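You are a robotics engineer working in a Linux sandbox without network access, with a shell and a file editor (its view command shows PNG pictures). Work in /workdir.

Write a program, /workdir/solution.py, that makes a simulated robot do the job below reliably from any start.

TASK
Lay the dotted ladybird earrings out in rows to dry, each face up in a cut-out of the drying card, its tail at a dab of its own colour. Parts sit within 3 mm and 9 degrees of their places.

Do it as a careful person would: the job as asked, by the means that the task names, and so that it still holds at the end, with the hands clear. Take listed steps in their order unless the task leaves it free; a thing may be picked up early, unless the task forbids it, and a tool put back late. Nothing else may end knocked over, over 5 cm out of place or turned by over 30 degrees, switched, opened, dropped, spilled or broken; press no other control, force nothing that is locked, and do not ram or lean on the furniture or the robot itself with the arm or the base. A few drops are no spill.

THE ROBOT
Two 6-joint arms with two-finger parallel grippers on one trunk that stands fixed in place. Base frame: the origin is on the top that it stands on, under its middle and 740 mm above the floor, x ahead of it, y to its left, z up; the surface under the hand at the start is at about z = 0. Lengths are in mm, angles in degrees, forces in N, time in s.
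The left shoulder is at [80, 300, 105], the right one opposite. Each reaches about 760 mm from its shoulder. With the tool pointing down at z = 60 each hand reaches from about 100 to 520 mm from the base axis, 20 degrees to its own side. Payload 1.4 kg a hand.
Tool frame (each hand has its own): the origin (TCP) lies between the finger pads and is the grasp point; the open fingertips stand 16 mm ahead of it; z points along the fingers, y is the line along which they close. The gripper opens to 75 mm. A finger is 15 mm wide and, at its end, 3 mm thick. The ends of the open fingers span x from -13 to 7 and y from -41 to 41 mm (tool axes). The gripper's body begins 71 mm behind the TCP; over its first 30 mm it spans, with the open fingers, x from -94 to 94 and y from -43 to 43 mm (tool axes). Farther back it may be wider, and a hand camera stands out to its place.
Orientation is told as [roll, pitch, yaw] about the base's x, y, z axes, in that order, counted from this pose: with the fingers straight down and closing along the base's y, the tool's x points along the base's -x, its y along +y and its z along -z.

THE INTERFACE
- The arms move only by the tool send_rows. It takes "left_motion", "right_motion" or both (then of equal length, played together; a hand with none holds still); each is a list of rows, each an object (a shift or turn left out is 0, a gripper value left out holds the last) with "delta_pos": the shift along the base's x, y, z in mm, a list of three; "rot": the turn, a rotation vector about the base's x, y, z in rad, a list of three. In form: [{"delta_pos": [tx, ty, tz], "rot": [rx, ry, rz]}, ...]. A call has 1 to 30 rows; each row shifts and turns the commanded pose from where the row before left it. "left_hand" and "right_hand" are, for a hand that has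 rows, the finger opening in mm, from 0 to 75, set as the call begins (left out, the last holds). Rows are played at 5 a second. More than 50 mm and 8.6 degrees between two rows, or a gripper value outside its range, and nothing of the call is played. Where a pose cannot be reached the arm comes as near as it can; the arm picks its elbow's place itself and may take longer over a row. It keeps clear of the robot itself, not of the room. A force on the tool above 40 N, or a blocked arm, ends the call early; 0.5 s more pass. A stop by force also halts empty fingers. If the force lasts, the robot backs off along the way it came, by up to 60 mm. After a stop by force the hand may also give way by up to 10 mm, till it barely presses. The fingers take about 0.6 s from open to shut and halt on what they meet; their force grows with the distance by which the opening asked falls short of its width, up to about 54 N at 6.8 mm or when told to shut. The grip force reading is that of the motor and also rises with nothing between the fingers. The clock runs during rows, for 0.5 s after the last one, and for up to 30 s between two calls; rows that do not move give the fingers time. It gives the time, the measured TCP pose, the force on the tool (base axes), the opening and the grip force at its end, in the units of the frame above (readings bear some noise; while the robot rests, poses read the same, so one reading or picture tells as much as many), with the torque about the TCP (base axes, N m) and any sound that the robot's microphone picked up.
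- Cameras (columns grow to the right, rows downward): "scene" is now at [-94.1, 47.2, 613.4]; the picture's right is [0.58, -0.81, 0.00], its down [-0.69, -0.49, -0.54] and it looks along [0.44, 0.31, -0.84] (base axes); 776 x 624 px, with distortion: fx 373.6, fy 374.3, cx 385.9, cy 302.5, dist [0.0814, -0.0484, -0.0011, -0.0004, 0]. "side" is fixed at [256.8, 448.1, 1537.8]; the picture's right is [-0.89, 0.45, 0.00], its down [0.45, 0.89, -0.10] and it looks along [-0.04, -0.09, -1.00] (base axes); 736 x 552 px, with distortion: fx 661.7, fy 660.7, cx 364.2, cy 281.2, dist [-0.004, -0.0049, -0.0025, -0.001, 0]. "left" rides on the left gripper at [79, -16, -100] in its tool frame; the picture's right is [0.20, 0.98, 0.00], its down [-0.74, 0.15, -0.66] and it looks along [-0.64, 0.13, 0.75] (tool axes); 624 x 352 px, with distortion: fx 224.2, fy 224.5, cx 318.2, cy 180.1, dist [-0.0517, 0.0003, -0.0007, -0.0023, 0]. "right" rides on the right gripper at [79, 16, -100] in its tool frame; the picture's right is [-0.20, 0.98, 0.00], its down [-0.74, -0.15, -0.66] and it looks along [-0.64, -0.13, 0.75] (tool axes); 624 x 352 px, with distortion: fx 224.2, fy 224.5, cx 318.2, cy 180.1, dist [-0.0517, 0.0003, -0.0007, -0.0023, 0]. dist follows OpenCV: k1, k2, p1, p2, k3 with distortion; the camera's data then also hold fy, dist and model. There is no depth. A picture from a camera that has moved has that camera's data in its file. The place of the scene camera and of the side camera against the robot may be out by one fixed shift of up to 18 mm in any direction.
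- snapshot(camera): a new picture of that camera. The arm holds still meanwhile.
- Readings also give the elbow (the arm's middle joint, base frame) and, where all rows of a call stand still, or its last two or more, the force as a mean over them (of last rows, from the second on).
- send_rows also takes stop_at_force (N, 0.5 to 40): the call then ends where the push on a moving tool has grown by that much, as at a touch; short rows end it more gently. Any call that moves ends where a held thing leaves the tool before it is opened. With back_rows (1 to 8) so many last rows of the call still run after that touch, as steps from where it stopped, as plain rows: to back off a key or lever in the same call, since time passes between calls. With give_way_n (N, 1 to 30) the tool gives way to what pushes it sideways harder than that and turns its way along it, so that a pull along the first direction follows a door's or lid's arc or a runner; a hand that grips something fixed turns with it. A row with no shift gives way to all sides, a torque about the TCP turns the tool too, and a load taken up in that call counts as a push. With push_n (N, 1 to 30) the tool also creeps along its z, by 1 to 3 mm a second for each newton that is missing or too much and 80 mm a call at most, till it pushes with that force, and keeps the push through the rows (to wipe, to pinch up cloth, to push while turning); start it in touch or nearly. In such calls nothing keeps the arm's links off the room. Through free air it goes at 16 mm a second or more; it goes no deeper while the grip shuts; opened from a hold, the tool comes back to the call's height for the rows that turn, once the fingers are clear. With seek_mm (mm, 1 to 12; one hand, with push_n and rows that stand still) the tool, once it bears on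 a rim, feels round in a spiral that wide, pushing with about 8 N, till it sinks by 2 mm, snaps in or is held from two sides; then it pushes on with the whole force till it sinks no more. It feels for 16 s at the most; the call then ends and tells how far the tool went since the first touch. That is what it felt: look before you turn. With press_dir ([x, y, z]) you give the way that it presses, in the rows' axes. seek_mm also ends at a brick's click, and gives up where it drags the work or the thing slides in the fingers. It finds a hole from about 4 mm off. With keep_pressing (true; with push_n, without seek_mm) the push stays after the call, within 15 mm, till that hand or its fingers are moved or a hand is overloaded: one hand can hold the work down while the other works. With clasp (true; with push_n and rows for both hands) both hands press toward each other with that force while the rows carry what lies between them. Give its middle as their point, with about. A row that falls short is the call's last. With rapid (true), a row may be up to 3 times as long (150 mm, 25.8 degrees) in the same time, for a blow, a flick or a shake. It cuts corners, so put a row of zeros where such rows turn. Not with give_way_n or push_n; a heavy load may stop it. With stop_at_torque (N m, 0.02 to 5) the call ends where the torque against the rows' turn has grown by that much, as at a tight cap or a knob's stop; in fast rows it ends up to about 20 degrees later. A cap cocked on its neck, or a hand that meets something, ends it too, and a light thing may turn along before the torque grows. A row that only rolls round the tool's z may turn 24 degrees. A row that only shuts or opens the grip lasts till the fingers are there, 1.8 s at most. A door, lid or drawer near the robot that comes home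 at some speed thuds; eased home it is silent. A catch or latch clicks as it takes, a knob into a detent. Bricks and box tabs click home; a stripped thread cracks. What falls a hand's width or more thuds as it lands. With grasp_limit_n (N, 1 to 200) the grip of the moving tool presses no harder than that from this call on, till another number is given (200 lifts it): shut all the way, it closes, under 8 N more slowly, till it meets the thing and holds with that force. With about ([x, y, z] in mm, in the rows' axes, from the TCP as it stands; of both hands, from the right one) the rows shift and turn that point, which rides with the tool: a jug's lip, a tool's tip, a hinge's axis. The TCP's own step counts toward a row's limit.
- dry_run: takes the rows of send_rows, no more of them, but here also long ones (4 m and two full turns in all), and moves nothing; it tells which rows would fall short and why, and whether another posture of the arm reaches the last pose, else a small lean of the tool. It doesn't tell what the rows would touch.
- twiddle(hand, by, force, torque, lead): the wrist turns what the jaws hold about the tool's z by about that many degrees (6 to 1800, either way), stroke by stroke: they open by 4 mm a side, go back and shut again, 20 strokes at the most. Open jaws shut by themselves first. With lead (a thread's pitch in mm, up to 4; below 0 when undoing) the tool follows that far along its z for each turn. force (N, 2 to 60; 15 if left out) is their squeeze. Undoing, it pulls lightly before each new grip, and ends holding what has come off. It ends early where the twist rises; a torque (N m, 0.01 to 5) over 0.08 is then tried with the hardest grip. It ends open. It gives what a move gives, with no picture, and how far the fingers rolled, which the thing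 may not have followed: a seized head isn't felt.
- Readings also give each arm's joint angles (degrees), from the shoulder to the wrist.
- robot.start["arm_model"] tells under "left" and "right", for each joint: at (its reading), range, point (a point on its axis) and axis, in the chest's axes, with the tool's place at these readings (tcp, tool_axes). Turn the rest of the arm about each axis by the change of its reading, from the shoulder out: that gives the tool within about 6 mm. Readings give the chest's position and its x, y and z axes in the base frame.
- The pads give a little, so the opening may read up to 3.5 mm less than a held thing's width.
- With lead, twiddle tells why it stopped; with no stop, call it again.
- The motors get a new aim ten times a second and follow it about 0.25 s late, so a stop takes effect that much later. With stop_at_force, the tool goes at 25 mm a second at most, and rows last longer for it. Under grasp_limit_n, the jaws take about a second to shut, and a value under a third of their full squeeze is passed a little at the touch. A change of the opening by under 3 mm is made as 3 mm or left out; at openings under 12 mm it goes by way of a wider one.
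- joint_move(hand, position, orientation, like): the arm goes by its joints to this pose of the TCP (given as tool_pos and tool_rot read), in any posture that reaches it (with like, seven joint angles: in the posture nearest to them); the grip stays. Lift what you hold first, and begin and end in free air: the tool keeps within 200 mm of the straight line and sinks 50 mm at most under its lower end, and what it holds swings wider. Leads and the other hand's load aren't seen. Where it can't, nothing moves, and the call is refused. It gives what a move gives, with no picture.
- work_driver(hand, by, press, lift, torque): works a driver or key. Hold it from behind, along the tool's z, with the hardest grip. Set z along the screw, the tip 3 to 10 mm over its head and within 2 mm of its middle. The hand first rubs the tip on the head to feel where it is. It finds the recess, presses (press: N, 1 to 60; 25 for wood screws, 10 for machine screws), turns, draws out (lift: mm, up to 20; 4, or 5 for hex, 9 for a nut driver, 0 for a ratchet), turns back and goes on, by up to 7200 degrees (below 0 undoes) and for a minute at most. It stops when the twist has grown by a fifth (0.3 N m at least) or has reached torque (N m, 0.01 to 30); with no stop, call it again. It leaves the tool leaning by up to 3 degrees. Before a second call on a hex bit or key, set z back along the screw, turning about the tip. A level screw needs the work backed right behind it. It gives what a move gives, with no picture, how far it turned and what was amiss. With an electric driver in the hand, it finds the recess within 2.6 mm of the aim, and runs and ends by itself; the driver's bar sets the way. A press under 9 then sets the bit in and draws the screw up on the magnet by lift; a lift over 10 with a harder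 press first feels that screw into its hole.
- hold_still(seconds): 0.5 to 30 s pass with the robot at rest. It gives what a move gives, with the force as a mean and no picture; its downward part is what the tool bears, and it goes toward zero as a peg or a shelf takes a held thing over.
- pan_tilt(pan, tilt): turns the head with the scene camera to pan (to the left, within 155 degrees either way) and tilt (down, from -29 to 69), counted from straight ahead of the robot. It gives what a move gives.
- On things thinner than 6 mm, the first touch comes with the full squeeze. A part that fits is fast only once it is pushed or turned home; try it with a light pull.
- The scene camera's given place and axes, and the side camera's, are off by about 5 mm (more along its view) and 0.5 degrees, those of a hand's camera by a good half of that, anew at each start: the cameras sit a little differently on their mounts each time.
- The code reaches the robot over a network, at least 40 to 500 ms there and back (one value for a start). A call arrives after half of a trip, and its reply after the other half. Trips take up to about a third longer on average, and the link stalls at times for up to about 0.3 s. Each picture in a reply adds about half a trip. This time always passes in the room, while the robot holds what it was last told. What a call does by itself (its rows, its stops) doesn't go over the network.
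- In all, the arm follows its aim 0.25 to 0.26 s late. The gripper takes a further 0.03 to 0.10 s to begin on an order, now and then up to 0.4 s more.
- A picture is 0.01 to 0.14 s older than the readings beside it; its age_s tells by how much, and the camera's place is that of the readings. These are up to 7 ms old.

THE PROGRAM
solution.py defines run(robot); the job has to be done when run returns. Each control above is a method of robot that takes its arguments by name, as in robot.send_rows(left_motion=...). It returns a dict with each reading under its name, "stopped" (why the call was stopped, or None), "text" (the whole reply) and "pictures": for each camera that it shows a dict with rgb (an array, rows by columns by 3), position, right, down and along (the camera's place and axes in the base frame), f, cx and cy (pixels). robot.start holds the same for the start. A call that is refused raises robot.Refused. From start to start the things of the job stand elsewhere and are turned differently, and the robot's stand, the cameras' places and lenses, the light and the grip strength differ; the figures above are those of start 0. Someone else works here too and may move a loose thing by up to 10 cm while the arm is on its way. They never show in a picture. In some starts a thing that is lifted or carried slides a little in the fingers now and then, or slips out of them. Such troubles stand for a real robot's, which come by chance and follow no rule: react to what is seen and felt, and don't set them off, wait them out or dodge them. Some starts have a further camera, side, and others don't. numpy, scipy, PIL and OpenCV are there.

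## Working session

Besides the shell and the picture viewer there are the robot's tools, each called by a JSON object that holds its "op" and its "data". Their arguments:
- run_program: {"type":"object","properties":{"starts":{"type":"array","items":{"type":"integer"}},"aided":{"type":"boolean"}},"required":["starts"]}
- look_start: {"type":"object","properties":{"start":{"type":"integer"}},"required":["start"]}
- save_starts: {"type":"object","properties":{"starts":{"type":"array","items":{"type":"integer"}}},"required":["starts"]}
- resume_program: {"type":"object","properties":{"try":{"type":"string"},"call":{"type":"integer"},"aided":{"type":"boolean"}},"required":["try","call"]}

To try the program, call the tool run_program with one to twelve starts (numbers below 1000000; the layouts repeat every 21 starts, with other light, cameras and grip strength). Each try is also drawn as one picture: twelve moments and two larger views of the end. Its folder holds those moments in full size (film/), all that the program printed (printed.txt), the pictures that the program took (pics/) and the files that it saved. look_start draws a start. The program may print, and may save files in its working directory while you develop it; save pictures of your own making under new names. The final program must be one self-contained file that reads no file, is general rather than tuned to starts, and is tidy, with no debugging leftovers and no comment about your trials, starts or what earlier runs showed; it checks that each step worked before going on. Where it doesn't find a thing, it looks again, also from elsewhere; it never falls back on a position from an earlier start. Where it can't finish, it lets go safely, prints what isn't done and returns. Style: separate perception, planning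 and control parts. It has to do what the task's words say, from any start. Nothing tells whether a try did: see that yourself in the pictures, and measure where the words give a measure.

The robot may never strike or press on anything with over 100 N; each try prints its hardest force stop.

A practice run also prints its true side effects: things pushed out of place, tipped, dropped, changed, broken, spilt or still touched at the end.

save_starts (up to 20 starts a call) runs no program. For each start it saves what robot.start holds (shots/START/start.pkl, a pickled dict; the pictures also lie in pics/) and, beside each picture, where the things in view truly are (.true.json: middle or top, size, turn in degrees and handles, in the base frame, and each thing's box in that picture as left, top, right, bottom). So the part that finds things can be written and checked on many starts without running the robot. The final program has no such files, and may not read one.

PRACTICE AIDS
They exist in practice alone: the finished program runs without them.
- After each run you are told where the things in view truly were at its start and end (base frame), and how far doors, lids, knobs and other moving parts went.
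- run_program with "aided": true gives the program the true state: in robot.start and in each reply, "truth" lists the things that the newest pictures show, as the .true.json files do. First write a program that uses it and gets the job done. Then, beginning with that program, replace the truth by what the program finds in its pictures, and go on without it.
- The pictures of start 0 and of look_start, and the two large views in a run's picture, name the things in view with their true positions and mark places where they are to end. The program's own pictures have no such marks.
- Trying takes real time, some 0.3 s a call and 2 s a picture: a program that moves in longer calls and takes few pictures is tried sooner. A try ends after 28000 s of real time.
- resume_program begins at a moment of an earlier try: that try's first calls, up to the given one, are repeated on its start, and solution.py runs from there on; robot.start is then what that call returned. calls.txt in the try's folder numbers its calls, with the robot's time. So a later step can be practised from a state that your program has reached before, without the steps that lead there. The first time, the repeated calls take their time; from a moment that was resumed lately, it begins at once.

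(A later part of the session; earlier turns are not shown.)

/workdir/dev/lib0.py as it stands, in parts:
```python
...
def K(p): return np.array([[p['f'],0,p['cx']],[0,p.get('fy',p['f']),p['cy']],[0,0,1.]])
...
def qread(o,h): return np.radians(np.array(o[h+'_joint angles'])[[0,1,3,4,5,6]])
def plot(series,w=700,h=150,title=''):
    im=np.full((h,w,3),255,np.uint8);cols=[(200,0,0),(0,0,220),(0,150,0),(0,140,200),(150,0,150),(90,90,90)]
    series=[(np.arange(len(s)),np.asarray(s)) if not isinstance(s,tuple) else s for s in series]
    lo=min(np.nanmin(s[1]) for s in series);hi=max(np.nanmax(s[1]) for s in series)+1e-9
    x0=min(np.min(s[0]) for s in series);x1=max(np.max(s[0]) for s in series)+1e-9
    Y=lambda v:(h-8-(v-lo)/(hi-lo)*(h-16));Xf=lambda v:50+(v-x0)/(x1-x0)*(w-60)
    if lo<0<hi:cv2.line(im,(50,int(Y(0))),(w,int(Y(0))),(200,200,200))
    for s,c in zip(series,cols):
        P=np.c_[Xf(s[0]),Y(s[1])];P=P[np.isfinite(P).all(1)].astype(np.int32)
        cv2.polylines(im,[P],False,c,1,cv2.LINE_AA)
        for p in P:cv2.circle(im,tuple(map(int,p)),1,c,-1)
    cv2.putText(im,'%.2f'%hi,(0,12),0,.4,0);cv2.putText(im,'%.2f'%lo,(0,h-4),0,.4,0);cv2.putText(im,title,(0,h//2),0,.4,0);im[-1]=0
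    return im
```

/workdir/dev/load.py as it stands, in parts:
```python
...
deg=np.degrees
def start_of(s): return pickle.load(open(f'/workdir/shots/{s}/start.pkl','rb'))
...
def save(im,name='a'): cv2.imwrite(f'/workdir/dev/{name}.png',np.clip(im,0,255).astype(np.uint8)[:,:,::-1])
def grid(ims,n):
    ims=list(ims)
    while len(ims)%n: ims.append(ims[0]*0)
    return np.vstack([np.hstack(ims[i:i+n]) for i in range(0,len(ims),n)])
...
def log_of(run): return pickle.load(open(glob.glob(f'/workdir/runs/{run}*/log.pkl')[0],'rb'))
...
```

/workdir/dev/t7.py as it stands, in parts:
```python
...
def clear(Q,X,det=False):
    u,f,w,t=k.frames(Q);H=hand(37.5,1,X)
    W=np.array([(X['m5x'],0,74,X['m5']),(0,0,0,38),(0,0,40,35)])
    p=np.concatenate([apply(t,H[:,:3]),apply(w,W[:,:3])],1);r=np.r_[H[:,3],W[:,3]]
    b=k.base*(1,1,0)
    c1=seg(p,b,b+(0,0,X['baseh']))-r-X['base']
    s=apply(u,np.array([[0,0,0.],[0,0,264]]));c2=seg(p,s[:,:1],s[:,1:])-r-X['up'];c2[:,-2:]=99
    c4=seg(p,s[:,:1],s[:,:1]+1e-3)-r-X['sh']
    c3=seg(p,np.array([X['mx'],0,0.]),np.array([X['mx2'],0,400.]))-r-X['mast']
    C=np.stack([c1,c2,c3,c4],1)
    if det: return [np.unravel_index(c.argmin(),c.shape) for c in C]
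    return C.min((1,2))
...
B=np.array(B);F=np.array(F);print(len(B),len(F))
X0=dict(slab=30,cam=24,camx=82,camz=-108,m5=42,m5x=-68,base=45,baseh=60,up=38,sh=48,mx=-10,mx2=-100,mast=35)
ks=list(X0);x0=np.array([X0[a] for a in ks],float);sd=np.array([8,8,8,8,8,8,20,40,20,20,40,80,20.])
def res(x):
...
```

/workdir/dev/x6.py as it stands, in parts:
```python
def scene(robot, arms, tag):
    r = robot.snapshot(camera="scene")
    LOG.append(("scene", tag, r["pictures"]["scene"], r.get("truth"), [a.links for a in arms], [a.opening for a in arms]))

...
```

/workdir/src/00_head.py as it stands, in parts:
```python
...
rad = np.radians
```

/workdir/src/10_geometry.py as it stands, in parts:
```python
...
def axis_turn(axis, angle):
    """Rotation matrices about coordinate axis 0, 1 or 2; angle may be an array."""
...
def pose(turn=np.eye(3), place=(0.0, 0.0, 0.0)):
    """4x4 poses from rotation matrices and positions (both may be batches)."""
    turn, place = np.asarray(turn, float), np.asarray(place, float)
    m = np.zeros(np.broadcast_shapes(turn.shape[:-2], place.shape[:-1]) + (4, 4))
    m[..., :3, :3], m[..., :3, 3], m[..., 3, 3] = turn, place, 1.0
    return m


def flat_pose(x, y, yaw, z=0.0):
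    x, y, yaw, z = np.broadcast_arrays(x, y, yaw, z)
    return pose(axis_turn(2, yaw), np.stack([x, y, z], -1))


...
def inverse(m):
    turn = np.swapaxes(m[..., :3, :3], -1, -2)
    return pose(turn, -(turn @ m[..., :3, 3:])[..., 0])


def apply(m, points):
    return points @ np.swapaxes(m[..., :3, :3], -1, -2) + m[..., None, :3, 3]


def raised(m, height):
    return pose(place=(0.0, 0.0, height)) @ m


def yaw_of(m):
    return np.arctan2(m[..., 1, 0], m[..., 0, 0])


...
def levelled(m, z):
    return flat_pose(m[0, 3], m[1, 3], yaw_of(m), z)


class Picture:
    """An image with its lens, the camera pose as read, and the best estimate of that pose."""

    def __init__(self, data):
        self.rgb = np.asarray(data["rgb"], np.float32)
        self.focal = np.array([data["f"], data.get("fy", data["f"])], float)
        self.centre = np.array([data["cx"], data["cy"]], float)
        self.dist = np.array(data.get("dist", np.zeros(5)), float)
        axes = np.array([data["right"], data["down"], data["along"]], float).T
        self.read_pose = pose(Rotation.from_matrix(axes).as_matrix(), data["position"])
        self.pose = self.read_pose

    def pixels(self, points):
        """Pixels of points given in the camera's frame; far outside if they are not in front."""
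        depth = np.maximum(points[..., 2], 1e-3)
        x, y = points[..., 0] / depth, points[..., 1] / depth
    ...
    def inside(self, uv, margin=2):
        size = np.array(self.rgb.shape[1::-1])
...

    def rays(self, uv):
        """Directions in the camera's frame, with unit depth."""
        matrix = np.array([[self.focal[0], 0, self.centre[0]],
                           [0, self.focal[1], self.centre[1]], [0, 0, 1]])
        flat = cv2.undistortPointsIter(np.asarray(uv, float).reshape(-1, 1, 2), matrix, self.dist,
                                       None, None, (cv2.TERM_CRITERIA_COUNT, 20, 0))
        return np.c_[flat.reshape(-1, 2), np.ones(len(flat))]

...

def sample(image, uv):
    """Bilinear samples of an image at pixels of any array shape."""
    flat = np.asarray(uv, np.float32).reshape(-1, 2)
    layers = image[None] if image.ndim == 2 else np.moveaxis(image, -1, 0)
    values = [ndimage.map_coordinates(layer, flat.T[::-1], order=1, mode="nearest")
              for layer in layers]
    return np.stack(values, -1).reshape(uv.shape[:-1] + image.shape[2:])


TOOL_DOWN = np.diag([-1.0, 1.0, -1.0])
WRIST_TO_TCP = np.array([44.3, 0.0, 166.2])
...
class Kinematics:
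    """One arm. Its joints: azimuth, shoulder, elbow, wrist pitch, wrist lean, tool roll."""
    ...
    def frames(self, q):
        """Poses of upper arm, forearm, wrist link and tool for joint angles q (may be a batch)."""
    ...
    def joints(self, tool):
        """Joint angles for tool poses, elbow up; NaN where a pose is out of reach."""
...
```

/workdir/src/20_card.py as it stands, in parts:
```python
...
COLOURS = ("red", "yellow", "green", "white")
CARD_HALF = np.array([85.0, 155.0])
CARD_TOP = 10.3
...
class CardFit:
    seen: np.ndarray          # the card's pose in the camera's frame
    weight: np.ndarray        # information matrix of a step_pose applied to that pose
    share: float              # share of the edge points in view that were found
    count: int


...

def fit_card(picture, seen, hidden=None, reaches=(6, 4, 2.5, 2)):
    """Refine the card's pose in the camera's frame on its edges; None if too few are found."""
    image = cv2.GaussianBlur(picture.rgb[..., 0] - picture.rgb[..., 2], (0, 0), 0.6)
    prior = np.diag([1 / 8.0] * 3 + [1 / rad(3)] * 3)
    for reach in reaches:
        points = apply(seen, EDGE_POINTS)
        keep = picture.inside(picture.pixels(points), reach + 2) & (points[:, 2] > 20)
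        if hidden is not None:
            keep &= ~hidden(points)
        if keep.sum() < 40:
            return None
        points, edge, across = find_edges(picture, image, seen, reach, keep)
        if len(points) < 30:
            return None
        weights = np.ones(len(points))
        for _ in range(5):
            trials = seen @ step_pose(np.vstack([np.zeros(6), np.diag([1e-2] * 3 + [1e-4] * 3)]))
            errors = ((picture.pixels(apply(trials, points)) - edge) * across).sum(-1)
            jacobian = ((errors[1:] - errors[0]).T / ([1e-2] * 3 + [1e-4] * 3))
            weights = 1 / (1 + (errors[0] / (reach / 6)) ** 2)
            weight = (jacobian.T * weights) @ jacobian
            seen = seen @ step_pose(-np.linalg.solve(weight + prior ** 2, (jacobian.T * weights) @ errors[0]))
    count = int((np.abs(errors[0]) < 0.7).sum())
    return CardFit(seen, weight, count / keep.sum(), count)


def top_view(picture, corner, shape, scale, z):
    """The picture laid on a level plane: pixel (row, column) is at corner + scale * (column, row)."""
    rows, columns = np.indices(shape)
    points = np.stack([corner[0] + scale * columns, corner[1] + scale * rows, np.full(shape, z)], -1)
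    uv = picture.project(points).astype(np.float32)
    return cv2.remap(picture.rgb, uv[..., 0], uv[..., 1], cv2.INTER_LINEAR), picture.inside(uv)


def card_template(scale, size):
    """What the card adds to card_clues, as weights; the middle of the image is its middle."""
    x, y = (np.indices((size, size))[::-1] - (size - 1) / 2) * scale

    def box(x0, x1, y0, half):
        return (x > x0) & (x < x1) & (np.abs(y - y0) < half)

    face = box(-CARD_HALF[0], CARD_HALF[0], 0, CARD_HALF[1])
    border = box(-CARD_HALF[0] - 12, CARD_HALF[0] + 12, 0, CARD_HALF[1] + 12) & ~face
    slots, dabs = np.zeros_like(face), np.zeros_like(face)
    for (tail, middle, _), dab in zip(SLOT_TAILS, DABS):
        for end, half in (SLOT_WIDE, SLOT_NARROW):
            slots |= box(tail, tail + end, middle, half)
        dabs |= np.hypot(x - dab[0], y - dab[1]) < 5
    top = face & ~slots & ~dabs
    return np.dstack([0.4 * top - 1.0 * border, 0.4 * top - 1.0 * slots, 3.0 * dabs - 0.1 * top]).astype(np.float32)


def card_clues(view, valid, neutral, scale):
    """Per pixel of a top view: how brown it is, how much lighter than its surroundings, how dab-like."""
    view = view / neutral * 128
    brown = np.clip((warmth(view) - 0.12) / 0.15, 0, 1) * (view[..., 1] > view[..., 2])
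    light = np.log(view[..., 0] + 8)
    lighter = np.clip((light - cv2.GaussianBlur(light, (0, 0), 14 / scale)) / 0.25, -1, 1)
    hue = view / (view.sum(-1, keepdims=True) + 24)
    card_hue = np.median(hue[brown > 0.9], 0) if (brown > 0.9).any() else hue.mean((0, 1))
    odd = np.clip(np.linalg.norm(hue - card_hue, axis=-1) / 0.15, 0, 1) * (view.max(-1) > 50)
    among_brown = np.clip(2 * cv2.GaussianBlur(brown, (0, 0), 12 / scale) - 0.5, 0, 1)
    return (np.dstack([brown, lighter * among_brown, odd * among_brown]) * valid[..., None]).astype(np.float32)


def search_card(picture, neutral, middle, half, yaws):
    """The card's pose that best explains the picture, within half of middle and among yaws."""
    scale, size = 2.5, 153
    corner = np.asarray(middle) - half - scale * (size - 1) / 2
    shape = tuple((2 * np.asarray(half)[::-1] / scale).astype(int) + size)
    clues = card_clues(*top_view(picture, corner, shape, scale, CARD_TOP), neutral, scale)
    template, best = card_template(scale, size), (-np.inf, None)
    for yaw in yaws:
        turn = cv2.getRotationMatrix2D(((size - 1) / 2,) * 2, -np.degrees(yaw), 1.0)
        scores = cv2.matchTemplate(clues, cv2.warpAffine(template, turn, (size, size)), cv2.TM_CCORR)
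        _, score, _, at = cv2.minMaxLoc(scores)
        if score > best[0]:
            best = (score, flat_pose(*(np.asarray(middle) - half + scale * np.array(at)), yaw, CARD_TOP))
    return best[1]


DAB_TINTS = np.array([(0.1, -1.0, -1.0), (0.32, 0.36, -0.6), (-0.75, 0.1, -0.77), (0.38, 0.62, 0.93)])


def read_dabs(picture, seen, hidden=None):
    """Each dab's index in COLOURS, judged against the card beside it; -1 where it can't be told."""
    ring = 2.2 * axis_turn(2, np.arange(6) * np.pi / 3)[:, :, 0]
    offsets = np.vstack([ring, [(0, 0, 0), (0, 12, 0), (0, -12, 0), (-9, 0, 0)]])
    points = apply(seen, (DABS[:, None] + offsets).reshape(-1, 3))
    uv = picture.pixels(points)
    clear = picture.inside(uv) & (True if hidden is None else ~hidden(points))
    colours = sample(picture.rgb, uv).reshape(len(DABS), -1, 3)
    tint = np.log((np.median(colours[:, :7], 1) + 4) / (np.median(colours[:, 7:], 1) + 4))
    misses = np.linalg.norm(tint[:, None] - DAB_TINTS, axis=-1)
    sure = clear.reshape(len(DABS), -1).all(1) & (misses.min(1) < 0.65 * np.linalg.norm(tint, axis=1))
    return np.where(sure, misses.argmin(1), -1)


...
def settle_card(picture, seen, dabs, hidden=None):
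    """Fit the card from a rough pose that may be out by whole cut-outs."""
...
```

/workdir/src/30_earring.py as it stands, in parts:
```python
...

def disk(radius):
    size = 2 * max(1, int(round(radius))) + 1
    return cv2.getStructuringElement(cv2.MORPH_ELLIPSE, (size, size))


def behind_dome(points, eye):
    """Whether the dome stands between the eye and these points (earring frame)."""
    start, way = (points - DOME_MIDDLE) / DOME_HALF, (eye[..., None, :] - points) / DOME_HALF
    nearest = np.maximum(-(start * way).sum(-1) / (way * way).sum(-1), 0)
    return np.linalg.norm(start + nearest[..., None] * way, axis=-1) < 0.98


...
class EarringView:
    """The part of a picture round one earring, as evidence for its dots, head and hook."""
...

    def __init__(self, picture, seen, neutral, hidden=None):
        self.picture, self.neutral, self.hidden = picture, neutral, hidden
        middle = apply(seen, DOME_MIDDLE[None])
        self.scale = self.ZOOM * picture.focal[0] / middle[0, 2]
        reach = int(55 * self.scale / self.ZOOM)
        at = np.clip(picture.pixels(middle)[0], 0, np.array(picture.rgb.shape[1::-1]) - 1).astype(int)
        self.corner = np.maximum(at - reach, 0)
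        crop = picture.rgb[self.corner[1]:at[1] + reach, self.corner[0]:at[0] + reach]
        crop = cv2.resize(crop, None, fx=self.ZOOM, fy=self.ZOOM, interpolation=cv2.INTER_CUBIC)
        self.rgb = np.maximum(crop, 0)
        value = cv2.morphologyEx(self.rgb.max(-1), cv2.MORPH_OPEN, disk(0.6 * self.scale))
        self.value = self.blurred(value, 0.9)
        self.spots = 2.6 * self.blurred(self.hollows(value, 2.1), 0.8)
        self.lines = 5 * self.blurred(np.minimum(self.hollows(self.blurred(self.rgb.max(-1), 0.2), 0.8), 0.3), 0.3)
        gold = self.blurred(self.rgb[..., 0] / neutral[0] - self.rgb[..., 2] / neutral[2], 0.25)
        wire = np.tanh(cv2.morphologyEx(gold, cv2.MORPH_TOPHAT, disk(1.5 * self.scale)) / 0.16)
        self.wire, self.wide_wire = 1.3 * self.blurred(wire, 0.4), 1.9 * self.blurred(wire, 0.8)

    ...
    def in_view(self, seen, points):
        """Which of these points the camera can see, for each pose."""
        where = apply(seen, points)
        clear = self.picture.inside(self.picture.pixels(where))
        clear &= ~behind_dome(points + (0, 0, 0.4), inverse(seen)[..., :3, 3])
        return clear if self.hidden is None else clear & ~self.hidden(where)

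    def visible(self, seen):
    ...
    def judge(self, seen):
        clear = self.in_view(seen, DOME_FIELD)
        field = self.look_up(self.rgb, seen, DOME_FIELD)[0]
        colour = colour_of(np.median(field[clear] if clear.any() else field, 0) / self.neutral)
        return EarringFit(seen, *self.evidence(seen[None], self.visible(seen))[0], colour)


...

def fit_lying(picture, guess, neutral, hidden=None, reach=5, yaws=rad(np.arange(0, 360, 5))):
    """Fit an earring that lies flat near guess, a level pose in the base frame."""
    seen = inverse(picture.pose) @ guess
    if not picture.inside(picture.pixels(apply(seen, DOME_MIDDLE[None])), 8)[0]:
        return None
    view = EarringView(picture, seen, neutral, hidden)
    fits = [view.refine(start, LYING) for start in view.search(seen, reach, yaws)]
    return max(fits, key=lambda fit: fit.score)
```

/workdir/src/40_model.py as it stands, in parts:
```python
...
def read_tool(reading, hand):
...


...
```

```bash
cd /workdir; python3 - <<'E'
s=open('dev/t7.py').read()
s=s.replace("    C=np.stack([c1,c2,c3,c4],1)","""    c5=np.linalg.norm(np.maximum(np.abs(p-b-(X['px'],X['py'],0))-(X['phx'],X['phy'],X['ph']),0),axis=-1)-r-X['pr']
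    c6=np.linalg.norm(np.maximum(np.abs(p-(X['fx'],0,0))-(X['fhx'],X['fhy'],X['fh']),0),axis=-1)-r-X['fr']
    C=np.stack([c1,c2,c3,c4,c5,c6],1)""")
s=s.replace("mast=35)","mast=35,px=0,py=-10,phx=35,phy=110,ph=15,pr=15,fx=-10,fhx=30,fhy=25,fh=30,fr=20)").replace("80,20.])","80,20.,15,30,15,30,20,10,20,20,20,30,10])")
open('dev/t7.py','w').write(s)
E
python3 dev/t7.py
```

```text
[array([-108.3,   61.5,  612.8]), array([-82.5,   0.1, 610.1]), array([-108.3,  -61.4,  612.7])]
160 788
{'slab': 30.5, 'cam': 16.9, 'camx': 84.8, 'camz': -111.2, 'm5': 30.3, 'm5x': -63.5, 'base': 45.0, 'baseh': 60.0, 'up': 43.2, 'sh': 46.5, 'mx': 49.4, 'mx2': -92.2, 'mast': 13.1, 'px': -3.9, 'py': -5.8, 'phx': 50.9, 'phy': 113.4, 'ph': 57.8, 'pr': -6.6, 'fx': -11.4, 'fhx': 28.6, 'fhy': 14.3, 'fh': 43.9, 'fr': 31.4}
[-6.65 -5.4  -1.33  0.36  1.53  4.56 12.78] [-3.03  0.6   5.86]
(1, 25) [0, -2, 4, -4, -2, -6, -7, 4, -1, -4, 3, 1, 2, 5, 2, 4]
(2, 1) [2, -1]
(2, 9) [-1, -2]
(2, 10) [13, -2]
(2, 13) [1, 5, 5]
(2, 17) [1]
(2, 21) [-7]
(2, 25) [-1, 3, -2, 0, -2]
(2, 28) [-1]
(3, 6) [-2]
(3, 7) [0, 2]
(3, 9) [-1, 2]
(3, 10) [-2]
(3, 13) [3, 2, -1]
(3, 14) [-2, 0]
(3, 17) [-1, -3, 1]
(3, 18) [-1, 3, 0, 2, -2, -1, 2, -1, 0, 2, 0, 0, -1, 3, -1, -1, 1]
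(3, 21) [-2, 0, -1, 2]
(3, 25) [-5, -4, -3, 2, 0, 1, -3, 1, 1, 0, -1, -2, 2, -1, 0, 2, 2, 4, -1, 6]
(3, 27) [6]
(4, 0) [1, 1, 1, 1, 1, 2, 1]
(4, 1) [4, 1, 1, 1, 1, 2, 1, 1, 1, 1, 1, 1]
(4, 2) [1]
(4, 3) [4, 3]
(4, 4) [1, 1, 1, 5]
(4, 5) [1]
(4, 6) [0, 4, -5, -2]
(4, 7) [-1, 0, -5, 0, -5, 0]
(4, 9) [-1, 0, -3, -2, -5, -1, -5]
(4, 10) [-2, -2, -2]
(4, 13) [8]
(4, 18) [1]
(4, 21) [-4]
(5, 0) [1]
(5, 1) [5, 5, 0, -1]
(5, 5) [-1]
(5, 8) [1, -7, 0]
(5, 9) [-2, 0, -2, -4]
(5, 10) [2]
(5, 12) [-1]
(5, 13) [0, 2, 1, 1, 1]
(5, 25) [1]
114 13.0 (2, 10) [ 94. -16. 140.  46.  11. -76.] [118. -86.  42.]
161 8.0 (4, 13) [-97. -19. 146.  51.  16. -97.] [ -50. -467.   33.]
48 -7.0 (2, 21) [ 93.  13. 114.  38.  21. -20.] [118.  28.  32.]
60 -7.0 (5, 8) [ 93.  38.  80.  75.  11. -35.] [98. 44. 34.]
133 -7.0 (1, 25) [ 44. -26. 149.  56. -20.   8.] [  93. -184.   32.]
124 -6.0 (1, 25) [ 23.  -7. 137.  65.  -7.   4.] [ 150. -236.   36.]
254 6.0 (3, 25) [ -4. -14. 139.  60. -15. -35.] [ 194. -291.   33.]
179 6.0 (3, 27) [-21. -45. 157.  47.   0.  26.] [ 190. -329.   18.]
107 -5.0 (4, 7) [-93. -29. 154.  41. -22.  52.] [ 145. -460.   32.]
191 -5.0 (4, 7) [-66. -31. 149.  49. -11.  14.] [ 156. -411.   30.]
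```

```bash
cd /workdir; cat > dev/t8.py <<'E'
exec(open('/workdir/dev/load.py').read())
PAT=np.array([0,0,1,1,2,2,3,3,2,2,3,3,0,0,1,1])
ims=[]
for s,ks in ((15,(1,3,4)),(0,(0,1,3)),(18,(0,1,3))):
    L=log_of(f'013_start{s}');S=[l for l in L if l[0]=='scene']
    for i in ks:
        p=Picture(S[i][2]);v,ok=top_view(p,np.array([-150,-550]),(480,270),3.0,0);v=(v*ok[...,None]).transpose(1,0,2)[::-1,::-1];ims.append(v)
save(grid(ims,3))
E
python3 dev/t8.py
```

```text
(no output)
```

View /workdir/dev/a.png

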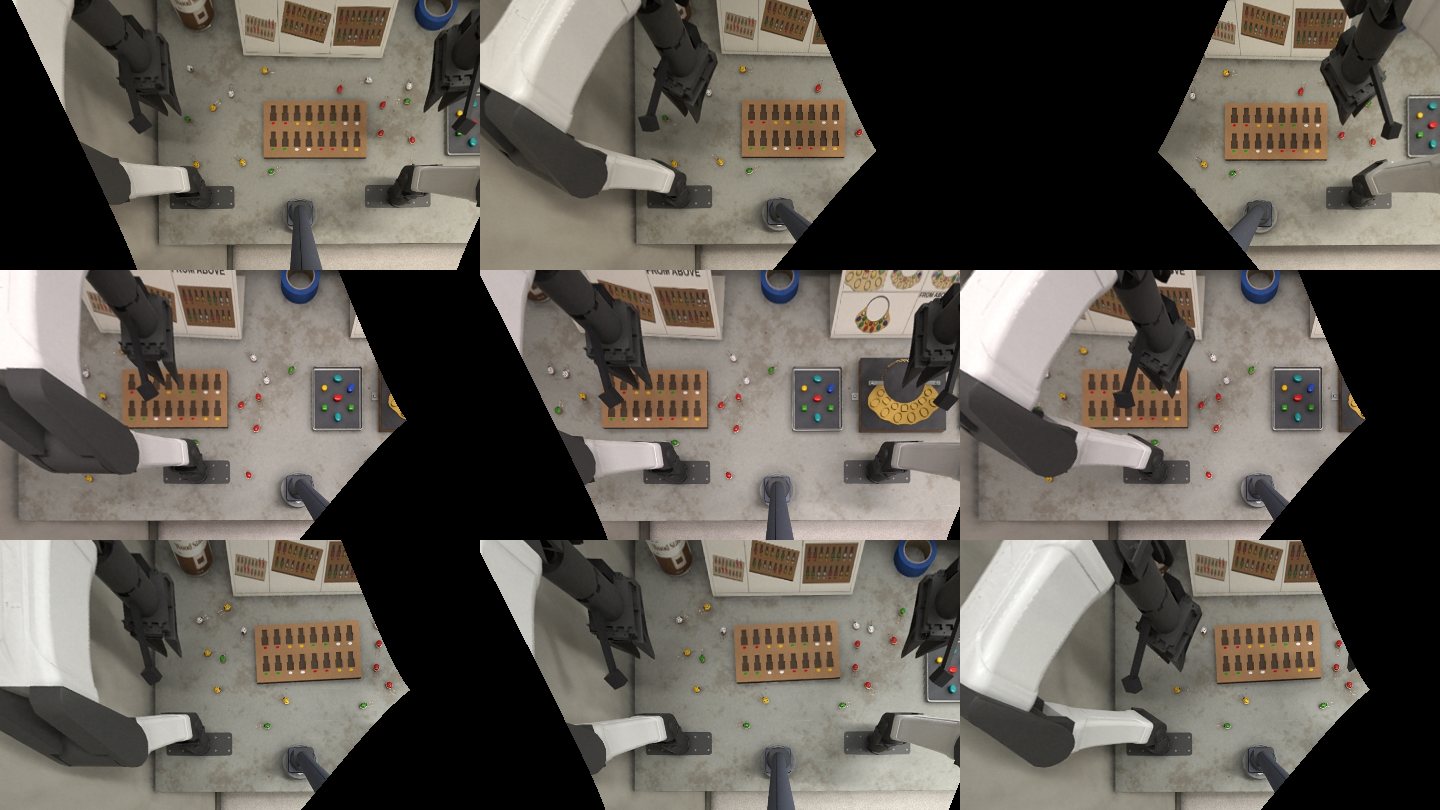

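```bash
cd /workdir; cat > dev/t9.py <<'E'
exec(open('/workdir/dev/load.py').read())
L=log_of('012');k=Kinematics(start_of(15),'right')
mv=[l for l in L if l[0]=='move'];base=set(mv[0][3])
for i,l in enumerate(mv):
    x=set(l[3])-base-{'right_mean force','left_mean force'}
    d=deg(k.joints(read_tool(l[3],'right'))-l[2])
    if x or abs(d).max()>2.5: print(i,d,deg(l[2]),{a:l[3][a] for a in x})
print(mv[-1][3]['text'][-700:])
E
python3 dev/t9.py | cut -c1-420 | tail -22
cat > dev/t10.py <<'E'
exec(open('/workdir/dev/load.py').read())
exec(open('/workdir/dev/lib0.py').read().split('def plot')[0].replace('def K(','def K_(')[:0])
import importlib.util;sp=importlib.util.spec_from_file_location('l0','/workdir/dev/lib0.py');l0=importlib.util.module_from_spec(sp);sp.loader.exec_module(l0)
ims=[]
for s in (0,1,2,3,6,7,9,14,15,17,18,19):
    st=start_of(s);p=Picture(st['pictures']['scene']);v,ok=top_view(p,np.array([-60,330]),(230,200),3.0,0)
    g=np.log(cv2.GaussianBlur(v.mean(-1),(0,0),.8)+5);d=np.full(g.shape,np.nan);d[1:-1]=g[2:]-g[:-2];d[~ndimage.binary_erosion(ok,iterations=3)]=np.nan
    prof=np.nan_to_num(np.nanmedian(d,1));y=330+3*np.arange(230)
    ims.append(np.vstack([cv2.resize(v.transpose(1,0,2)[::-1],(345,150)),l0.plot([(y,prof)],345,90,str(s))[...,::-1]]))
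    i=np.argsort(-abs(prof))[:4];print(s,y[i],prof[i].round(3),np.median(abs(prof)).round(4))
save(grid(ims,4))
E
python3 dev/t10.py 2>&1 | grep -v Warn
```

```text
135 [ -2.51  65.42 -50.89  20.44 -22.3  129.94] [  21.69  -27.36  140.89   66.3    -1.84 -151.59] {}
136 [-28.11 -11.05  19.87 -39.99 -31.61 165.71] [ 43.07  11.06 117.31  76.19  -1.74 -49.88] {'right hand out of reach, approached as far as the arm can': 'row 17 (row 17: joint 6 at its end (1 is at the shoulder); short by 10.0 mm and 8.0 degrees)'}
137 [-49.04  50.57 -51.25   8.16 -41.67 133.88] [ 69.18 -22.58 150.45  62.28  24.64 -96.76] {}
: [-0.5, 0.1, 0.2]
left_ft_force: [0.3, -0.2, -1.6]
left_ft_torque: [-0.03, -0.01, 0.01]
left_opening: 75.0
left_finger_force: 0.0
left_joint angles: [0.6, 24.9, 0.0, 75.9, 79.4, 89.5, 0.8]
left_elbow: [191.0, 299.1, 345.1]
right_tool_pos: [291.2, -136.1, 34.0]
right_tool_rot: [2.5, 24.2, -19.1]
right_ft_force: [-4.4, -1.5, 0.5]
right_ft_torque: [0.1, -0.06, 0.03]
right_opening: 26.9
right_finger_force: 0.1
right_joint angles: [20.2, 28.0, 0.0, 99.2, 70.5, 72.9, 37.1]
right_elbow: [195.0, -250.1, 337.9]
right joints allow a turn about the tool's z of: [80.0, -160.0]
chest position: [-0.0, 0.2, 105.0]
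chest axes: [[1.0, 0.0, 0.0], [0.0, 1.0, 0.0], [0.0, 0.0, 1.0]]
head pan, tilt: [-2.4, 59.3]
  prof=np.nan_to_num(np.nanmedian(d,1));y=330+3*np.arange(230)
0 [834 831 837 849] [-0.2  -0.17 -0.1   0.09] 0.003
1 [534 531 546 543] [-0.3  -0.22  0.15  0.14] 0.0023
2 [495 492 507 504] [-0.2  -0.17  0.14  0.13] 0.002
3 [609 606 618 621] [-0.23 -0.2   0.14  0.14] 0.0032
6 [468 471 456 474] [ 0.15  0.14 -0.12  0.1 ] 0.0019
7 [816 819 813 831] [-0.2  -0.17 -0.11  0.1 ] 0.0026
9 [789 786 792 804] [-0.25 -0.21 -0.13  0.11] 0.0034
14 [837 834 840 852] [-0.2  -0.15 -0.11  0.09] 0.0028
15 [738 735 411 414] [-0.29 -0.25 -0.21 -0.2 ] 0.0012
17 [747 744 750 759] [-0.2  -0.16 -0.11  0.11] 0.0035
18 [423 426 435 438] [-0.32 -0.26  0.19  0.18] 0.0014
19 [423 420 435 432] [-0.37 -0.26  0.19  0.18] 0.0014
```

View /workdir/dev/a.png

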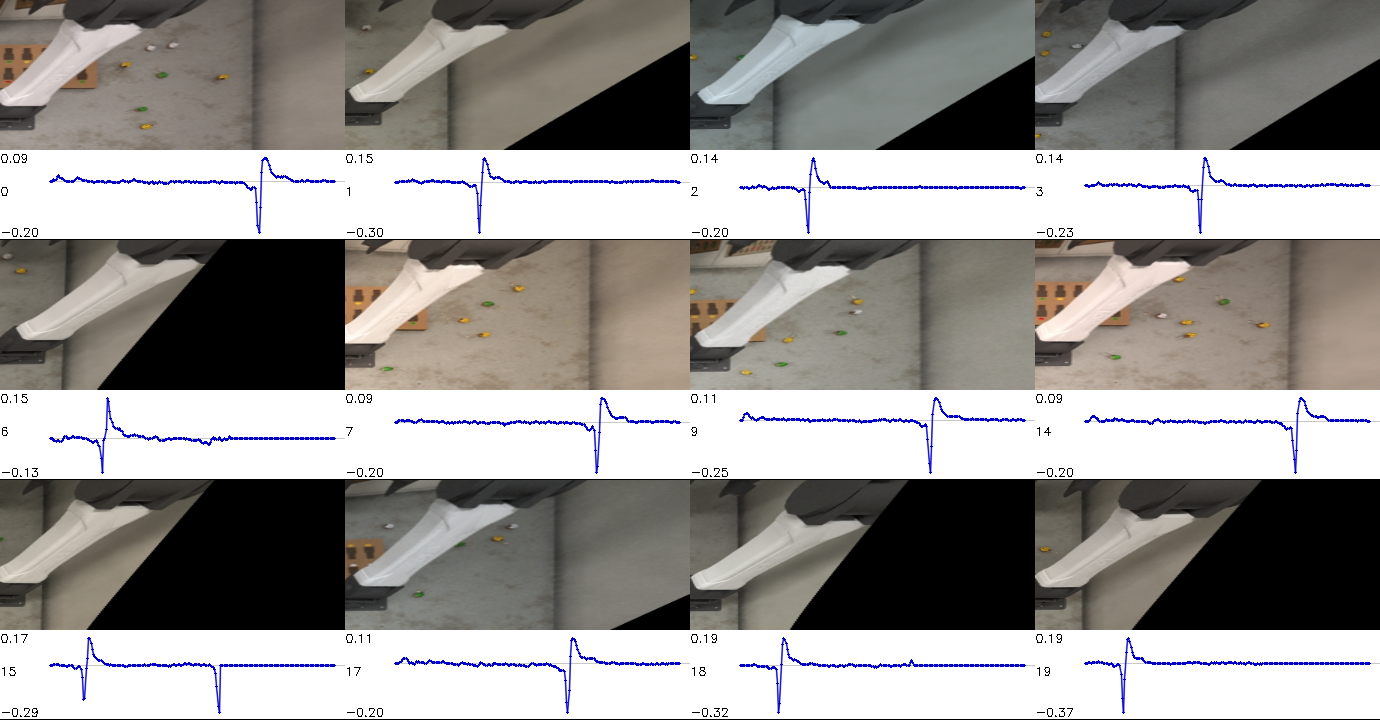

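```bash
cd /workdir; mkdir -p dev/old; cp -r src dev/old/src_v1; python3 - <<'E'
s=open('src/10_geometry.py').read()
s=s.replace('''class Picture:
    """An image with its lens, the camera pose as read, and the best estimate of that pose."""
''','''def to_segment(points, a, b):
    way = b - a
    part = np.clip(((points - a) * way).sum(-1) / (way * way).sum(-1), 0, 1)
    return np.linalg.norm(points - a - part[..., None] * way, axis=-1)


def to_box(points, half):
    """Distance from a box round the origin; negative inside it."""
    out = np.abs(points) - half
    return np.linalg.norm(np.maximum(out, 0), axis=-1) + np.minimum(out.max(-1), 0)


def disk(radius):
    size = 2 * max(1, int(round(radius))) + 1
    return cv2.getStructuringElement(cv2.MORPH_ELLIPSE, (size, size))


class Picture:
    """An image with its lens, the camera pose as read, and the best estimate of that pose.

    neutral is the bare table's colour in it; hidden tells which points of the camera's frame
    lie behind the robot.
    """
''')
s=s.replace('''        self.pose = self.read_pose

''','''        self.pose = self.read_pose
        self.neutral = np.median(self.rgb.reshape(-1, 3), 0)
        self.hidden = lambda points: np.zeros(points.shape[:-1], bool)

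''')
s=s.replace('''    def rays(self, uv):''','''    def shows(self, points, margin=2):
        """Which points, given in the camera's frame, are in view."""
        clear = self.inside(self.pixels(points), margin)
        clear[clear] = ~self.hidden(points[clear])
        return clear

    def rays(self, uv):''')
a=s.index('    def rays(self, uv):');b=s.index('def sample(image')
s=s[:a].rstrip()+'\n\n\n'+s[b:]
s=s.replace('''TOOL_DOWN = np.diag''','''class TopView:
    """Pictures laid on a level plane, white-balanced; each cell comes from the one that faces it best."""

    def __init__(self, pictures, middle, half, scale, z):
        self.scale, self.corner = scale, np.asarray(middle) - half
        rows, columns = np.indices((2 * np.asarray(half)[::-1] / scale).astype(int) + 1)
        self.points = np.dstack([self.corner[0] + scale * columns, self.corner[1] + scale * rows, z + 0 * rows])
        self.rgb = np.ones(rows.shape + (3,), np.float32)
        self.source, facing = np.full(rows.shape, -1), np.zeros(rows.shape)
        for index, picture in enumerate(pictures):
            points = apply(inverse(picture.pose), self.points)
            cosine = points[..., 2] / np.linalg.norm(points, axis=-1)
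            better = cosine > facing
            better[better] = picture.shows(points[better])
            self.rgb[better] = sample(picture.rgb, picture.pixels(points[better])) / picture.neutral
            self.source[better], facing[better] = index, cosine[better]
        self.valid = self.source >= 0

    def blurred(self, image, width):
        """The mean over the valid cells within about width mm."""
        weight = self.valid.astype(np.float32).reshape(self.valid.shape + (1,) * (image.ndim - 2))
        total, weight = (cv2.GaussianBlur(np.float32(layers), (0, 0), width / self.scale).reshape(layers.shape)
                         for layers in (image * weight, weight))
        return total / np.maximum(weight, 1e-3)

    def cells(self, points):
        """Row and column indices of the cells nearest to these points."""
        at = np.rint((np.asarray(points)[..., :2] - self.corner) / self.scale).astype(int)
        return tuple(np.clip(at[..., 1 - k], 0, size - 1) for k, size in enumerate(self.valid.shape))


TOOL_DOWN = np.diag''')
s+='''

# The robot's own bulk. Capsules are (one end, other end, radius), spheres (x, y, z, radius).

MAST = (np.array([-10.0, 0.0, 0.0]), np.array([-150.0, 0.0, 560.0]), 40.0)
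MAST_FOOT = (np.array([-11.0, 0.0, 0.0]), np.array([32.0, 16.0, 44.0]), 30.0)
PLATE_HALF = np.array([45.0, 110.0, 52.0])
SHOULDER_RADIUS, UPPER_RADIUS = 47.0, 43.0
WRIST_SPHERES = np.array([(-65.0, 0, 74, 36), (0, 0, 0, 38), (0, 0, 40, 35)])
FORE_SPHERES = np.array([(-8.0, 0, 0, 55), (-50, 0, 15, 48), (-35, 0, 85, 40), (-22, 0, 145, 38), (-10, 0, 200, 36)])


def hand_spheres(opening, lens):
    """Spheres that fill the hand, in the tool frame; lens is the camera's place there."""
    inner = opening / 2
    wide = max(inner + 30, 45)
    fingers = [(x, side * (inner + out), z, radius) for side in (-1, 1)
               for xs, out, z, radius in (((-3, 3), 1.7, 12.5, 3.5), ((-11, 2), 2.5, 2, 5),
                                          ((-22, 2), 4, -12, 6), ((-28, 0), 12, -38, 12)) for x in xs]
    slab = [(x, y, -68, 18) for x in (-76, -41, -6) for y in np.linspace(18 - wide, wide - 18, 4)]
    corners = [(-89, y, -55, 5) for y in (-36, 0, 36)]
    motor = [(-44, 0, z, 32) for z in (-105, -135, -170)]
    camera = [(lens[0] + 6, lens[1], lens[2] - 11, 21), (25, lens[1] / 2, -115, 12), (50, lens[1], -112, 12)]
    return np.array(fingers + corners + slab + motor + camera, float)


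def arm_capsules(kinematics, q):
    """Capsules that enclose an arm at these joint angles."""
    upper, fore, wrist, tool = kinematics.frames(q)
    shoulder, elbow, lens = upper[:3, 3], fore[:3, 3], apply(tool, np.array([[85.0, 0, -110]]))[0]
    knuckle = apply(fore, FORE_SPHERES[1:2, :3])[0]
    palm, motor = apply(tool, np.array([[-40.0, 0, -68], -WRIST_TO_TCP]))
    return [(kinematics.base * (1, 1, 0), shoulder, SHOULDER_RADIUS), (shoulder, (shoulder + elbow) / 2, 36.0),
            ((shoulder + 2 * elbow) / 3, elbow, 55.0), (elbow, knuckle, 55.0), (knuckle, wrist[:3, 3], 42.0),
            (wrist[:3, 3], motor, 42.0), (motor, apply(wrist, WRIST_SPHERES[:1, :3])[0], 42.0),
            (motor, palm, 65.0), (palm, tool[:3, 3], 42.0), (palm, lens, 35.0)]
'''
open('src/10_geometry.py','w').write(s)

s=open('src/20_card.py').read()
s=s.replace('def fit_card(picture, seen, hidden=None, reaches','def fit_card(picture, seen, reaches')
s=s.replace('''        keep = picture.inside(picture.pixels(points), reach + 2) & (points[:, 2] > 20)
        if hidden is not None:
            keep &= ~hidden(points)
''','''        keep = picture.shows(points, reach + 2)
''')
a=s.index('def top_view(');b=s.index('def card_template')
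s=s[:a]+s[b:]
s=s.replace('''def card_clues(view, valid, neutral, scale):
    """Per pixel of a top view: how brown it is, how much lighter than its surroundings, how dab-like."""
    view = view / neutral * 128
''','''def card_clues(top):
    """Per cell of a top view: how brown it is, how much lighter than its surroundings, how dab-like."""
    view, valid, scale = 128 * top.rgb, top.valid, top.scale
''')
a=s.index('def search_card(');b=s.index('DAB_TINTS =')
s=s[:a]+'''def search_card(pictures, middle, half, yaws):
    """The card's pose that best explains the pictures, within half of middle and among yaws."""
    scale, size = 2.5, 153
    clues = card_clues(TopView(pictures, middle, np.asarray(half) + scale * (size - 1) / 2, scale, CARD_TOP))
    template, best = card_template(scale, size), (-np.inf, None)
    for yaw in yaws:
        turn = cv2.getRotationMatrix2D(((size - 1) / 2,) * 2, -np.degrees(yaw), 1.0)
        scores = cv2.matchTemplate(clues, cv2.warpAffine(template, turn, (size, size)), cv2.TM_CCORR)
        _, score, _, at = cv2.minMaxLoc(scores)
        if score > best[0]:
            best = (score, flat_pose(*(np.asarray(middle) - half + scale * np.array(at)), yaw, CARD_TOP))
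    return best[1]


'''+s[b:]
s=s.replace('def read_dabs(picture, seen, hidden=None)','def read_dabs(picture, seen)')
s=s.replace('''    uv = picture.pixels(points)
    clear = picture.inside(uv) & (True if hidden is None else ~hidden(points))
    colours = sample(picture.rgb, uv)''','''    clear = picture.shows(points)
    colours = sample(picture.rgb, picture.pixels(points))''')
s=s.replace(', hidden=None','').replace(', hidden','')
s=s.replace('''    weight: np.ndarray        # information matrix of a step_pose applied to that pose
''','').replace('CardFit(seen, weight, count','CardFit(seen, count')
open('src/20_card.py','w').write(s)

s=open('src/30_earring.py').read()
a=s.index('def disk(');b=s.index('def behind_dome')
s=s[:a]+s[b:]
s=s.replace('''    def __init__(self, picture, seen, neutral, hidden=None):
        self.picture, self.neutral, self.hidden = picture, neutral, hidden
''','''    def __init__(self, picture, seen):
        self.picture, neutral = picture, picture.neutral
''')
s=s.replace('''        where = apply(seen, points)
        clear = self.picture.inside(self.picture.pixels(where))
        clear &= ~behind_dome(points + (0, 0, 0.4), inverse(seen)[..., :3, 3])
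        return clear if self.hidden is None else clear & ~self.hidden(where)
''','''        return self.picture.shows(apply(seen, points)) & ~behind_dome(points + (0, 0, 0.4), inverse(seen)[:3, 3])
''').replace('Which of these points the camera can see, for each pose.','Which of these points the camera can see.')
s=s.replace('/ self.neutral)','/ self.picture.neutral)').replace('guess, neutral, hidden=None, reach','guess, reach').replace('EarringView(picture, seen, neutral, hidden)','EarringView(picture, seen)')
open('src/30_earring.py','w').write(s)
E
cat > src/35_room.py <<'E'


# ======================================================================================
# Perception: the table and what stands on it
# ======================================================================================

TABLE_MIDDLE, TABLE_HALF = np.array([300.0, 0.0]), np.array([420.0, 930.0])


def robot_cover(camera, capsules, bases, margin=14.0):
    """A test of which points, given in the frame of a camera at this pose, the robot hides."""
    spheres = [(centre, radius) for a, b, radius in capsules
               for centre in apply(inverse(camera), np.linspace(a, b, int(np.linalg.norm(b - a) / radius) + 2))]

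    def hidden(points):
        rays = points / np.linalg.norm(points, axis=-1, keepdims=True)
        places = apply(camera, points)
        behind = np.zeros(points.shape[:-1], bool)
        for centre, radius in spheres:
            if centre @ centre > (2 * radius + margin) ** 2:
                behind |= rays @ centre > np.sqrt(centre @ centre - (radius + margin) ** 2)
        for base in bases:
            behind |= to_box(places[..., :2] - base[:2], PLATE_HALF[:2] - 10) < margin
        return behind

    return hidden


def table_colour(pictures, card=None):
    """The colour of the bare table in these pictures, from the part in the arms' reach."""
    points = np.mgrid[0:440:8, -600:600:8, 0:1].reshape(3, -1).T.astype(float)
    if card is not None:
        local = apply(inverse(card), points)[:, :2]
        points = points[np.abs(to_box(local, CARD_HALF) - 70) < 55]
    colours = []
    for picture in pictures:
        seen = apply(inverse(picture.pose), points)
        colours.append(sample(picture.rgb, picture.pixels(seen[picture.shows(seen)])))
    return np.median(np.vstack(colours), 0)


def find_spots(top):
    """Places in a top view that look like an earring's body, as (place, colour, strength), strongest first."""
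    red, green, blue = np.moveaxis(top.rgb, -1, 0)
    value = top.rgb.max(-1) + 0.15
    ground = ndimage.median_filter(top.blurred(green, 3.0)[::4, ::4], int(15 / top.scale) | 1)
    ground = cv2.resize(ground, green.shape[::-1])
    clues = np.dstack([(red - 1.45 * np.maximum(green, blue)) / value / 0.35,
                       (np.minimum(red, 1.25 * green) - 2.0 * blue) / value / 0.3,
                       (green - np.maximum(red, blue)) / value / 0.3,
                       (top.rgb.min(-1) / ground - 1.05) / 0.3])
    clues = np.clip(clues, 0, 1.3)
    strengths = top.blurred(clues, 4.5) - 1.3 * top.blurred(clues, 18.0)
    strength = np.where(ndimage.binary_erosion(top.valid, disk(4 / top.scale)), strengths.max(-1), 0)
    peaks = (strength == cv2.dilate(strength, disk(14 / top.scale))) & (strength > 0.12)
    return sorted(zip(top.points[peaks], strengths[peaks].argmax(-1), strength[peaks]), key=lambda spot: -spot[2])


def lies_on_table(top, place):
    """Whether bare table surrounds this place."""
    ring = top.cells(place + 21 * axis_turn(2, np.arange(24) * np.pi / 12)[:, :, 0])
    rgb = top.rgb[ring][top.valid[ring]]
    level = rgb.mean(-1)
    plain = (np.abs(rgb / level[:, None] - 1).max(-1) < 0.14) & (level > 0.6) & (level < 1.35)
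    return len(rgb) > 6 and plain.mean() > 0.6


class Room:
    """How far points are from all that may stand up from the table, as the scene camera saw it.

    Whatever isn't bare table is taken to rise as high as it can without hiding bare table behind it.
    """

    CELL, HEIGHT = 8.0, 720.0

    def __init__(self, top, eye, card, spots):
        self.walls = [self.find_wall(top, side) for side in (-1, 1)]
        self.taken = self.find_taken(top, card, spots)
        self.corner = np.r_[top.corner, 0.0]
        axes = [np.arange(low, low + size, self.CELL)
                for low, size in zip(self.corner, np.r_[2 * TABLE_HALF, self.HEIGHT])]
        points = np.stack(np.meshgrid(*axes, indexing="ij"), -1)
        shadows = eye + (points - eye) * (eye[2] / np.maximum(eye[2] - points[..., 2:], 1.0))
        rows, columns = top.cells(shadows)
        backed = self.taken[rows, columns] | (np.abs(shadows[..., :2] - TABLE_MIDDLE) > TABLE_HALF).any(-1)
        solid = np.logical_and.accumulate(backed, -1)
        solid[-1] = True
        self.distances = self.CELL * (ndimage.distance_transform_edt(~solid) - ndimage.distance_transform_edt(solid)
                                      + solid - 0.5)

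    @staticmethod
    def find_wall(top, side):
        """How far to this side a straight edge runs along the whole table."""
        light = np.log(top.blurred(top.rgb.mean(-1), 2.5) + 0.04)
        usable = ndimage.binary_erosion(top.valid, iterations=3) & (top.points[..., 0] < 620)
        drop = np.where(usable, side * (np.roll(light, 1, 0) - np.roll(light, -1, 0)), 0)
        drop = ndimage.maximum_filter1d(drop, 3, 0)
        y = side * top.points[:, 0, 1]
        edge = ((drop > 0.06).sum(1) > np.maximum(0.6 * usable.sum(1), 150 / top.scale)) & (y > 380)
        return y[edge].min() + top.scale if edge.any() else np.inf

    def find_taken(self, top, card, spots):
        """The cells of the top view that are cut off from the bare table round the card."""
        light = np.log(top.blurred(top.rgb, 2.0) + 0.08)
        slopes = np.hypot(*np.gradient(light, top.scale, axis=(0, 1))).max(-1)
        seam = ndimage.maximum_filter(top.source, 5) != ndimage.minimum_filter(top.source, 5)
        level = top.rgb.mean(-1)
        marks = top.valid & ((slopes > 0.03) & ~seam | (np.ptp(light, axis=-1) > 0.35) | (level < 0.45))
        from_card = to_box(apply(inverse(card), top.points)[..., :2], CARD_HALF)
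        marks &= from_card > 20
        for place in spots:
            marks &= np.linalg.norm(top.points[..., :2] - place[:2], axis=-1) > 22
        parts, count = ndimage.label(cv2.dilate(marks.astype(np.uint8), disk(4 / top.scale)))
        large = [max(r.stop - r.start, c.stop - c.start) * top.scale > 55 for r, c in ndimage.find_objects(parts)]
        marks &= np.r_[False, large][parts]
        x, y = top.points[..., 0], top.points[..., 1]
        within = (y > -self.walls[0]) & (y < self.walls[1]) & (x > -40)
        gap = disk(18 / top.scale)
        parts, _ = ndimage.label(within & (cv2.dilate(marks.astype(np.uint8), gap) == 0))
        free = np.isin(parts, parts[(from_card < 0) & (parts > 0)])
        return (cv2.dilate(free.astype(np.uint8), gap) == 0) & (x > -20) & (y > 6 - self.walls[0]) & (y < self.walls[1] - 6)

    def clearance(self, points):
        at = (points - self.corner) / self.CELL
        return ndimage.map_coordinates(self.distances, np.moveaxis(at, -1, 0), order=1, mode="nearest")

    def wall_clearance(self, points):
        return np.minimum(self.walls[1] - points[..., 1], self.walls[0] + points[..., 1])
E
cat > dev/r1.py <<'E'
exec(open('/workdir/dev/load.py').read())
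ims=[]
def survey_of(s):
    L=log_of(f'013_start{s}');st=L[0][1];ks=[Kinematics(st,h) for h in('left','right')]
    S=[(st['pictures']['scene'],L[0][2],st['truth'])]+[(l[2],l[4],l[3]) for l in L if l[0]=='scene' and l[1]!='shape']
    P=[];T={}
    for d,qs,t in S:
        p=Picture(d);p.caps=[MAST]+[c for k,q in zip(ks,qs) for c in arm_capsules(k,q)];p.hidden=robot_cover(p.pose,p.caps,[k.base for k in ks]);P.append(p)
        for e in t:T[(e['name'],tuple(e['centre']))]=e
    for l in L:
        if l[0]=='hand':
            for e in l[3]:T[(e['name'],tuple(e['centre']))]=e
    return st,ks,P,list(T.values())
if __name__=='__main__':
  for s in [int(a) for a in sys.argv[1:]]:
    st,ks,P,T=survey_of(s);t0=time.time()
    n=table_colour(P)
    for p in P:p.neutral=n
    c=search_card(P,(280,0),(220,600),rad(np.arange(0,360,5)));t1=time.time()
    fits=[(settle_card(p,inverse(p.pose)@c,np.full(16,-1)),p) for p in P[:3]];f,p=max([x for x in fits if x[0]],key=lambda x:x[0].count)
    card=p.pose@f.seen;dz=CARD_TOP-card[2,3];card=levelled(card,CARD_TOP)
    for p in P:p.pose=raised(p.pose,dz)
    t2=time.time();top=TopView(P,TABLE_MIDDLE,TABLE_HALF,2.5,3.0);t3=time.time()
    allsp=find_spots(top);sp=[x for x in allsp if lies_on_table(top,x[0])];t4=time.time()
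    room=Room(top,P[2].pose[:3,3],card,[x[0] for x in sp]);t5=time.time()
    tc=[t for t in T if 'card' in t['name']][0];W=card@inverse(flat_pose(*tc['centre'][:2],yaw_of(card),CARD_TOP))
    E=[(apply(W@flat_pose(*t['centre'][:2],rad(t['yaw']+90)),np.array([[-11,0,0.]]))[0],COLOURS.index(t['name'].split()[0])) for t in T if 'lady' in t['name']]
    got=[min(sp,key=lambda x:np.linalg.norm(x[0][:2]-e[:2])) for e,_ in E];d=np.array([np.linalg.norm(g[0][:2]-e[:2]) for g,(e,_) in zip(got,E)])
    fal=[(x[0][:2].astype(int).tolist(),int(x[1]),round(float(x[2]),2)) for x in sp if min(np.linalg.norm(x[0][:2]-e[:2]) for e,_ in E)>15 and not room.taken[top.cells(x[0])]]
    print(s,len(E),'dz %.0f'%dz,'walls',room.walls,'missed',[(e[:2].round().tolist(),c,bool(top.valid[top.cells(e)])) for (e,c),x in zip(E,d) if x>15],'err %.1f'%d[d<15].max(),'wrongcol',sum(g[1]!=c for g,(e,c),x in zip(got,E,d) if x<15),'minstr',[round(float(min(g[2] for g,x in zip(got,d) if x<15 and g[1]==k)),2) for k in range(4)],'false',fal,np.diff([t0,t1,t2,t3,t4,t5]).round(1))
    im=(top.rgb*128*top.valid[...,None]).clip(0,255).astype(np.uint8);im[room.taken]=im[room.taken]*(1,.6,.6)
    for x in allsp:r,cc=top.cells(x[0]);cv2.circle(im,(int(cc),int(r)),9,(0,255,255) if any(x is y for y in sp) else (0,0,255),1)
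    ims.append(im.transpose(1,0,2)[::-1,::-1])
  save(grid(ims,2))
E
python3 dev/r1.py 0 6 12 15 17 20
```

```text
/workdir/src/35_room.py:51: RuntimeWarning: divide by zero encountered in divide
  (top.rgb.min(-1) / ground - 1.05) / 0.3])
Traceback (most recent call last):
  File "/workdir/dev/r1.py", line 30, in <module>
    print(s,len(E),'dz %.0f'%dz,'walls',room.walls,'missed',[(e[:2].round().tolist(),c,bool(top.valid[top.cells(e)])) for (e,c),x in zip(E,d) if x>15],'err %.1f'%d[d<15].max(),'wrongcol',sum(g[1]!=c for g,(e,c),x in zip(got,E,d) if x<15),'minstr',[round(float(min(g[2] for g,x in zip(got,d) if x<15 and g[1]==k)),2) for k in range(4)],'false',fal,np.diff([t0,t1,t2,t3,t4,t5]).round(1))
                                                                                                                                                                  ~~~~~~~~~~~^^
ValueError: zero-size array to reduction operation maximum which has no identity
```

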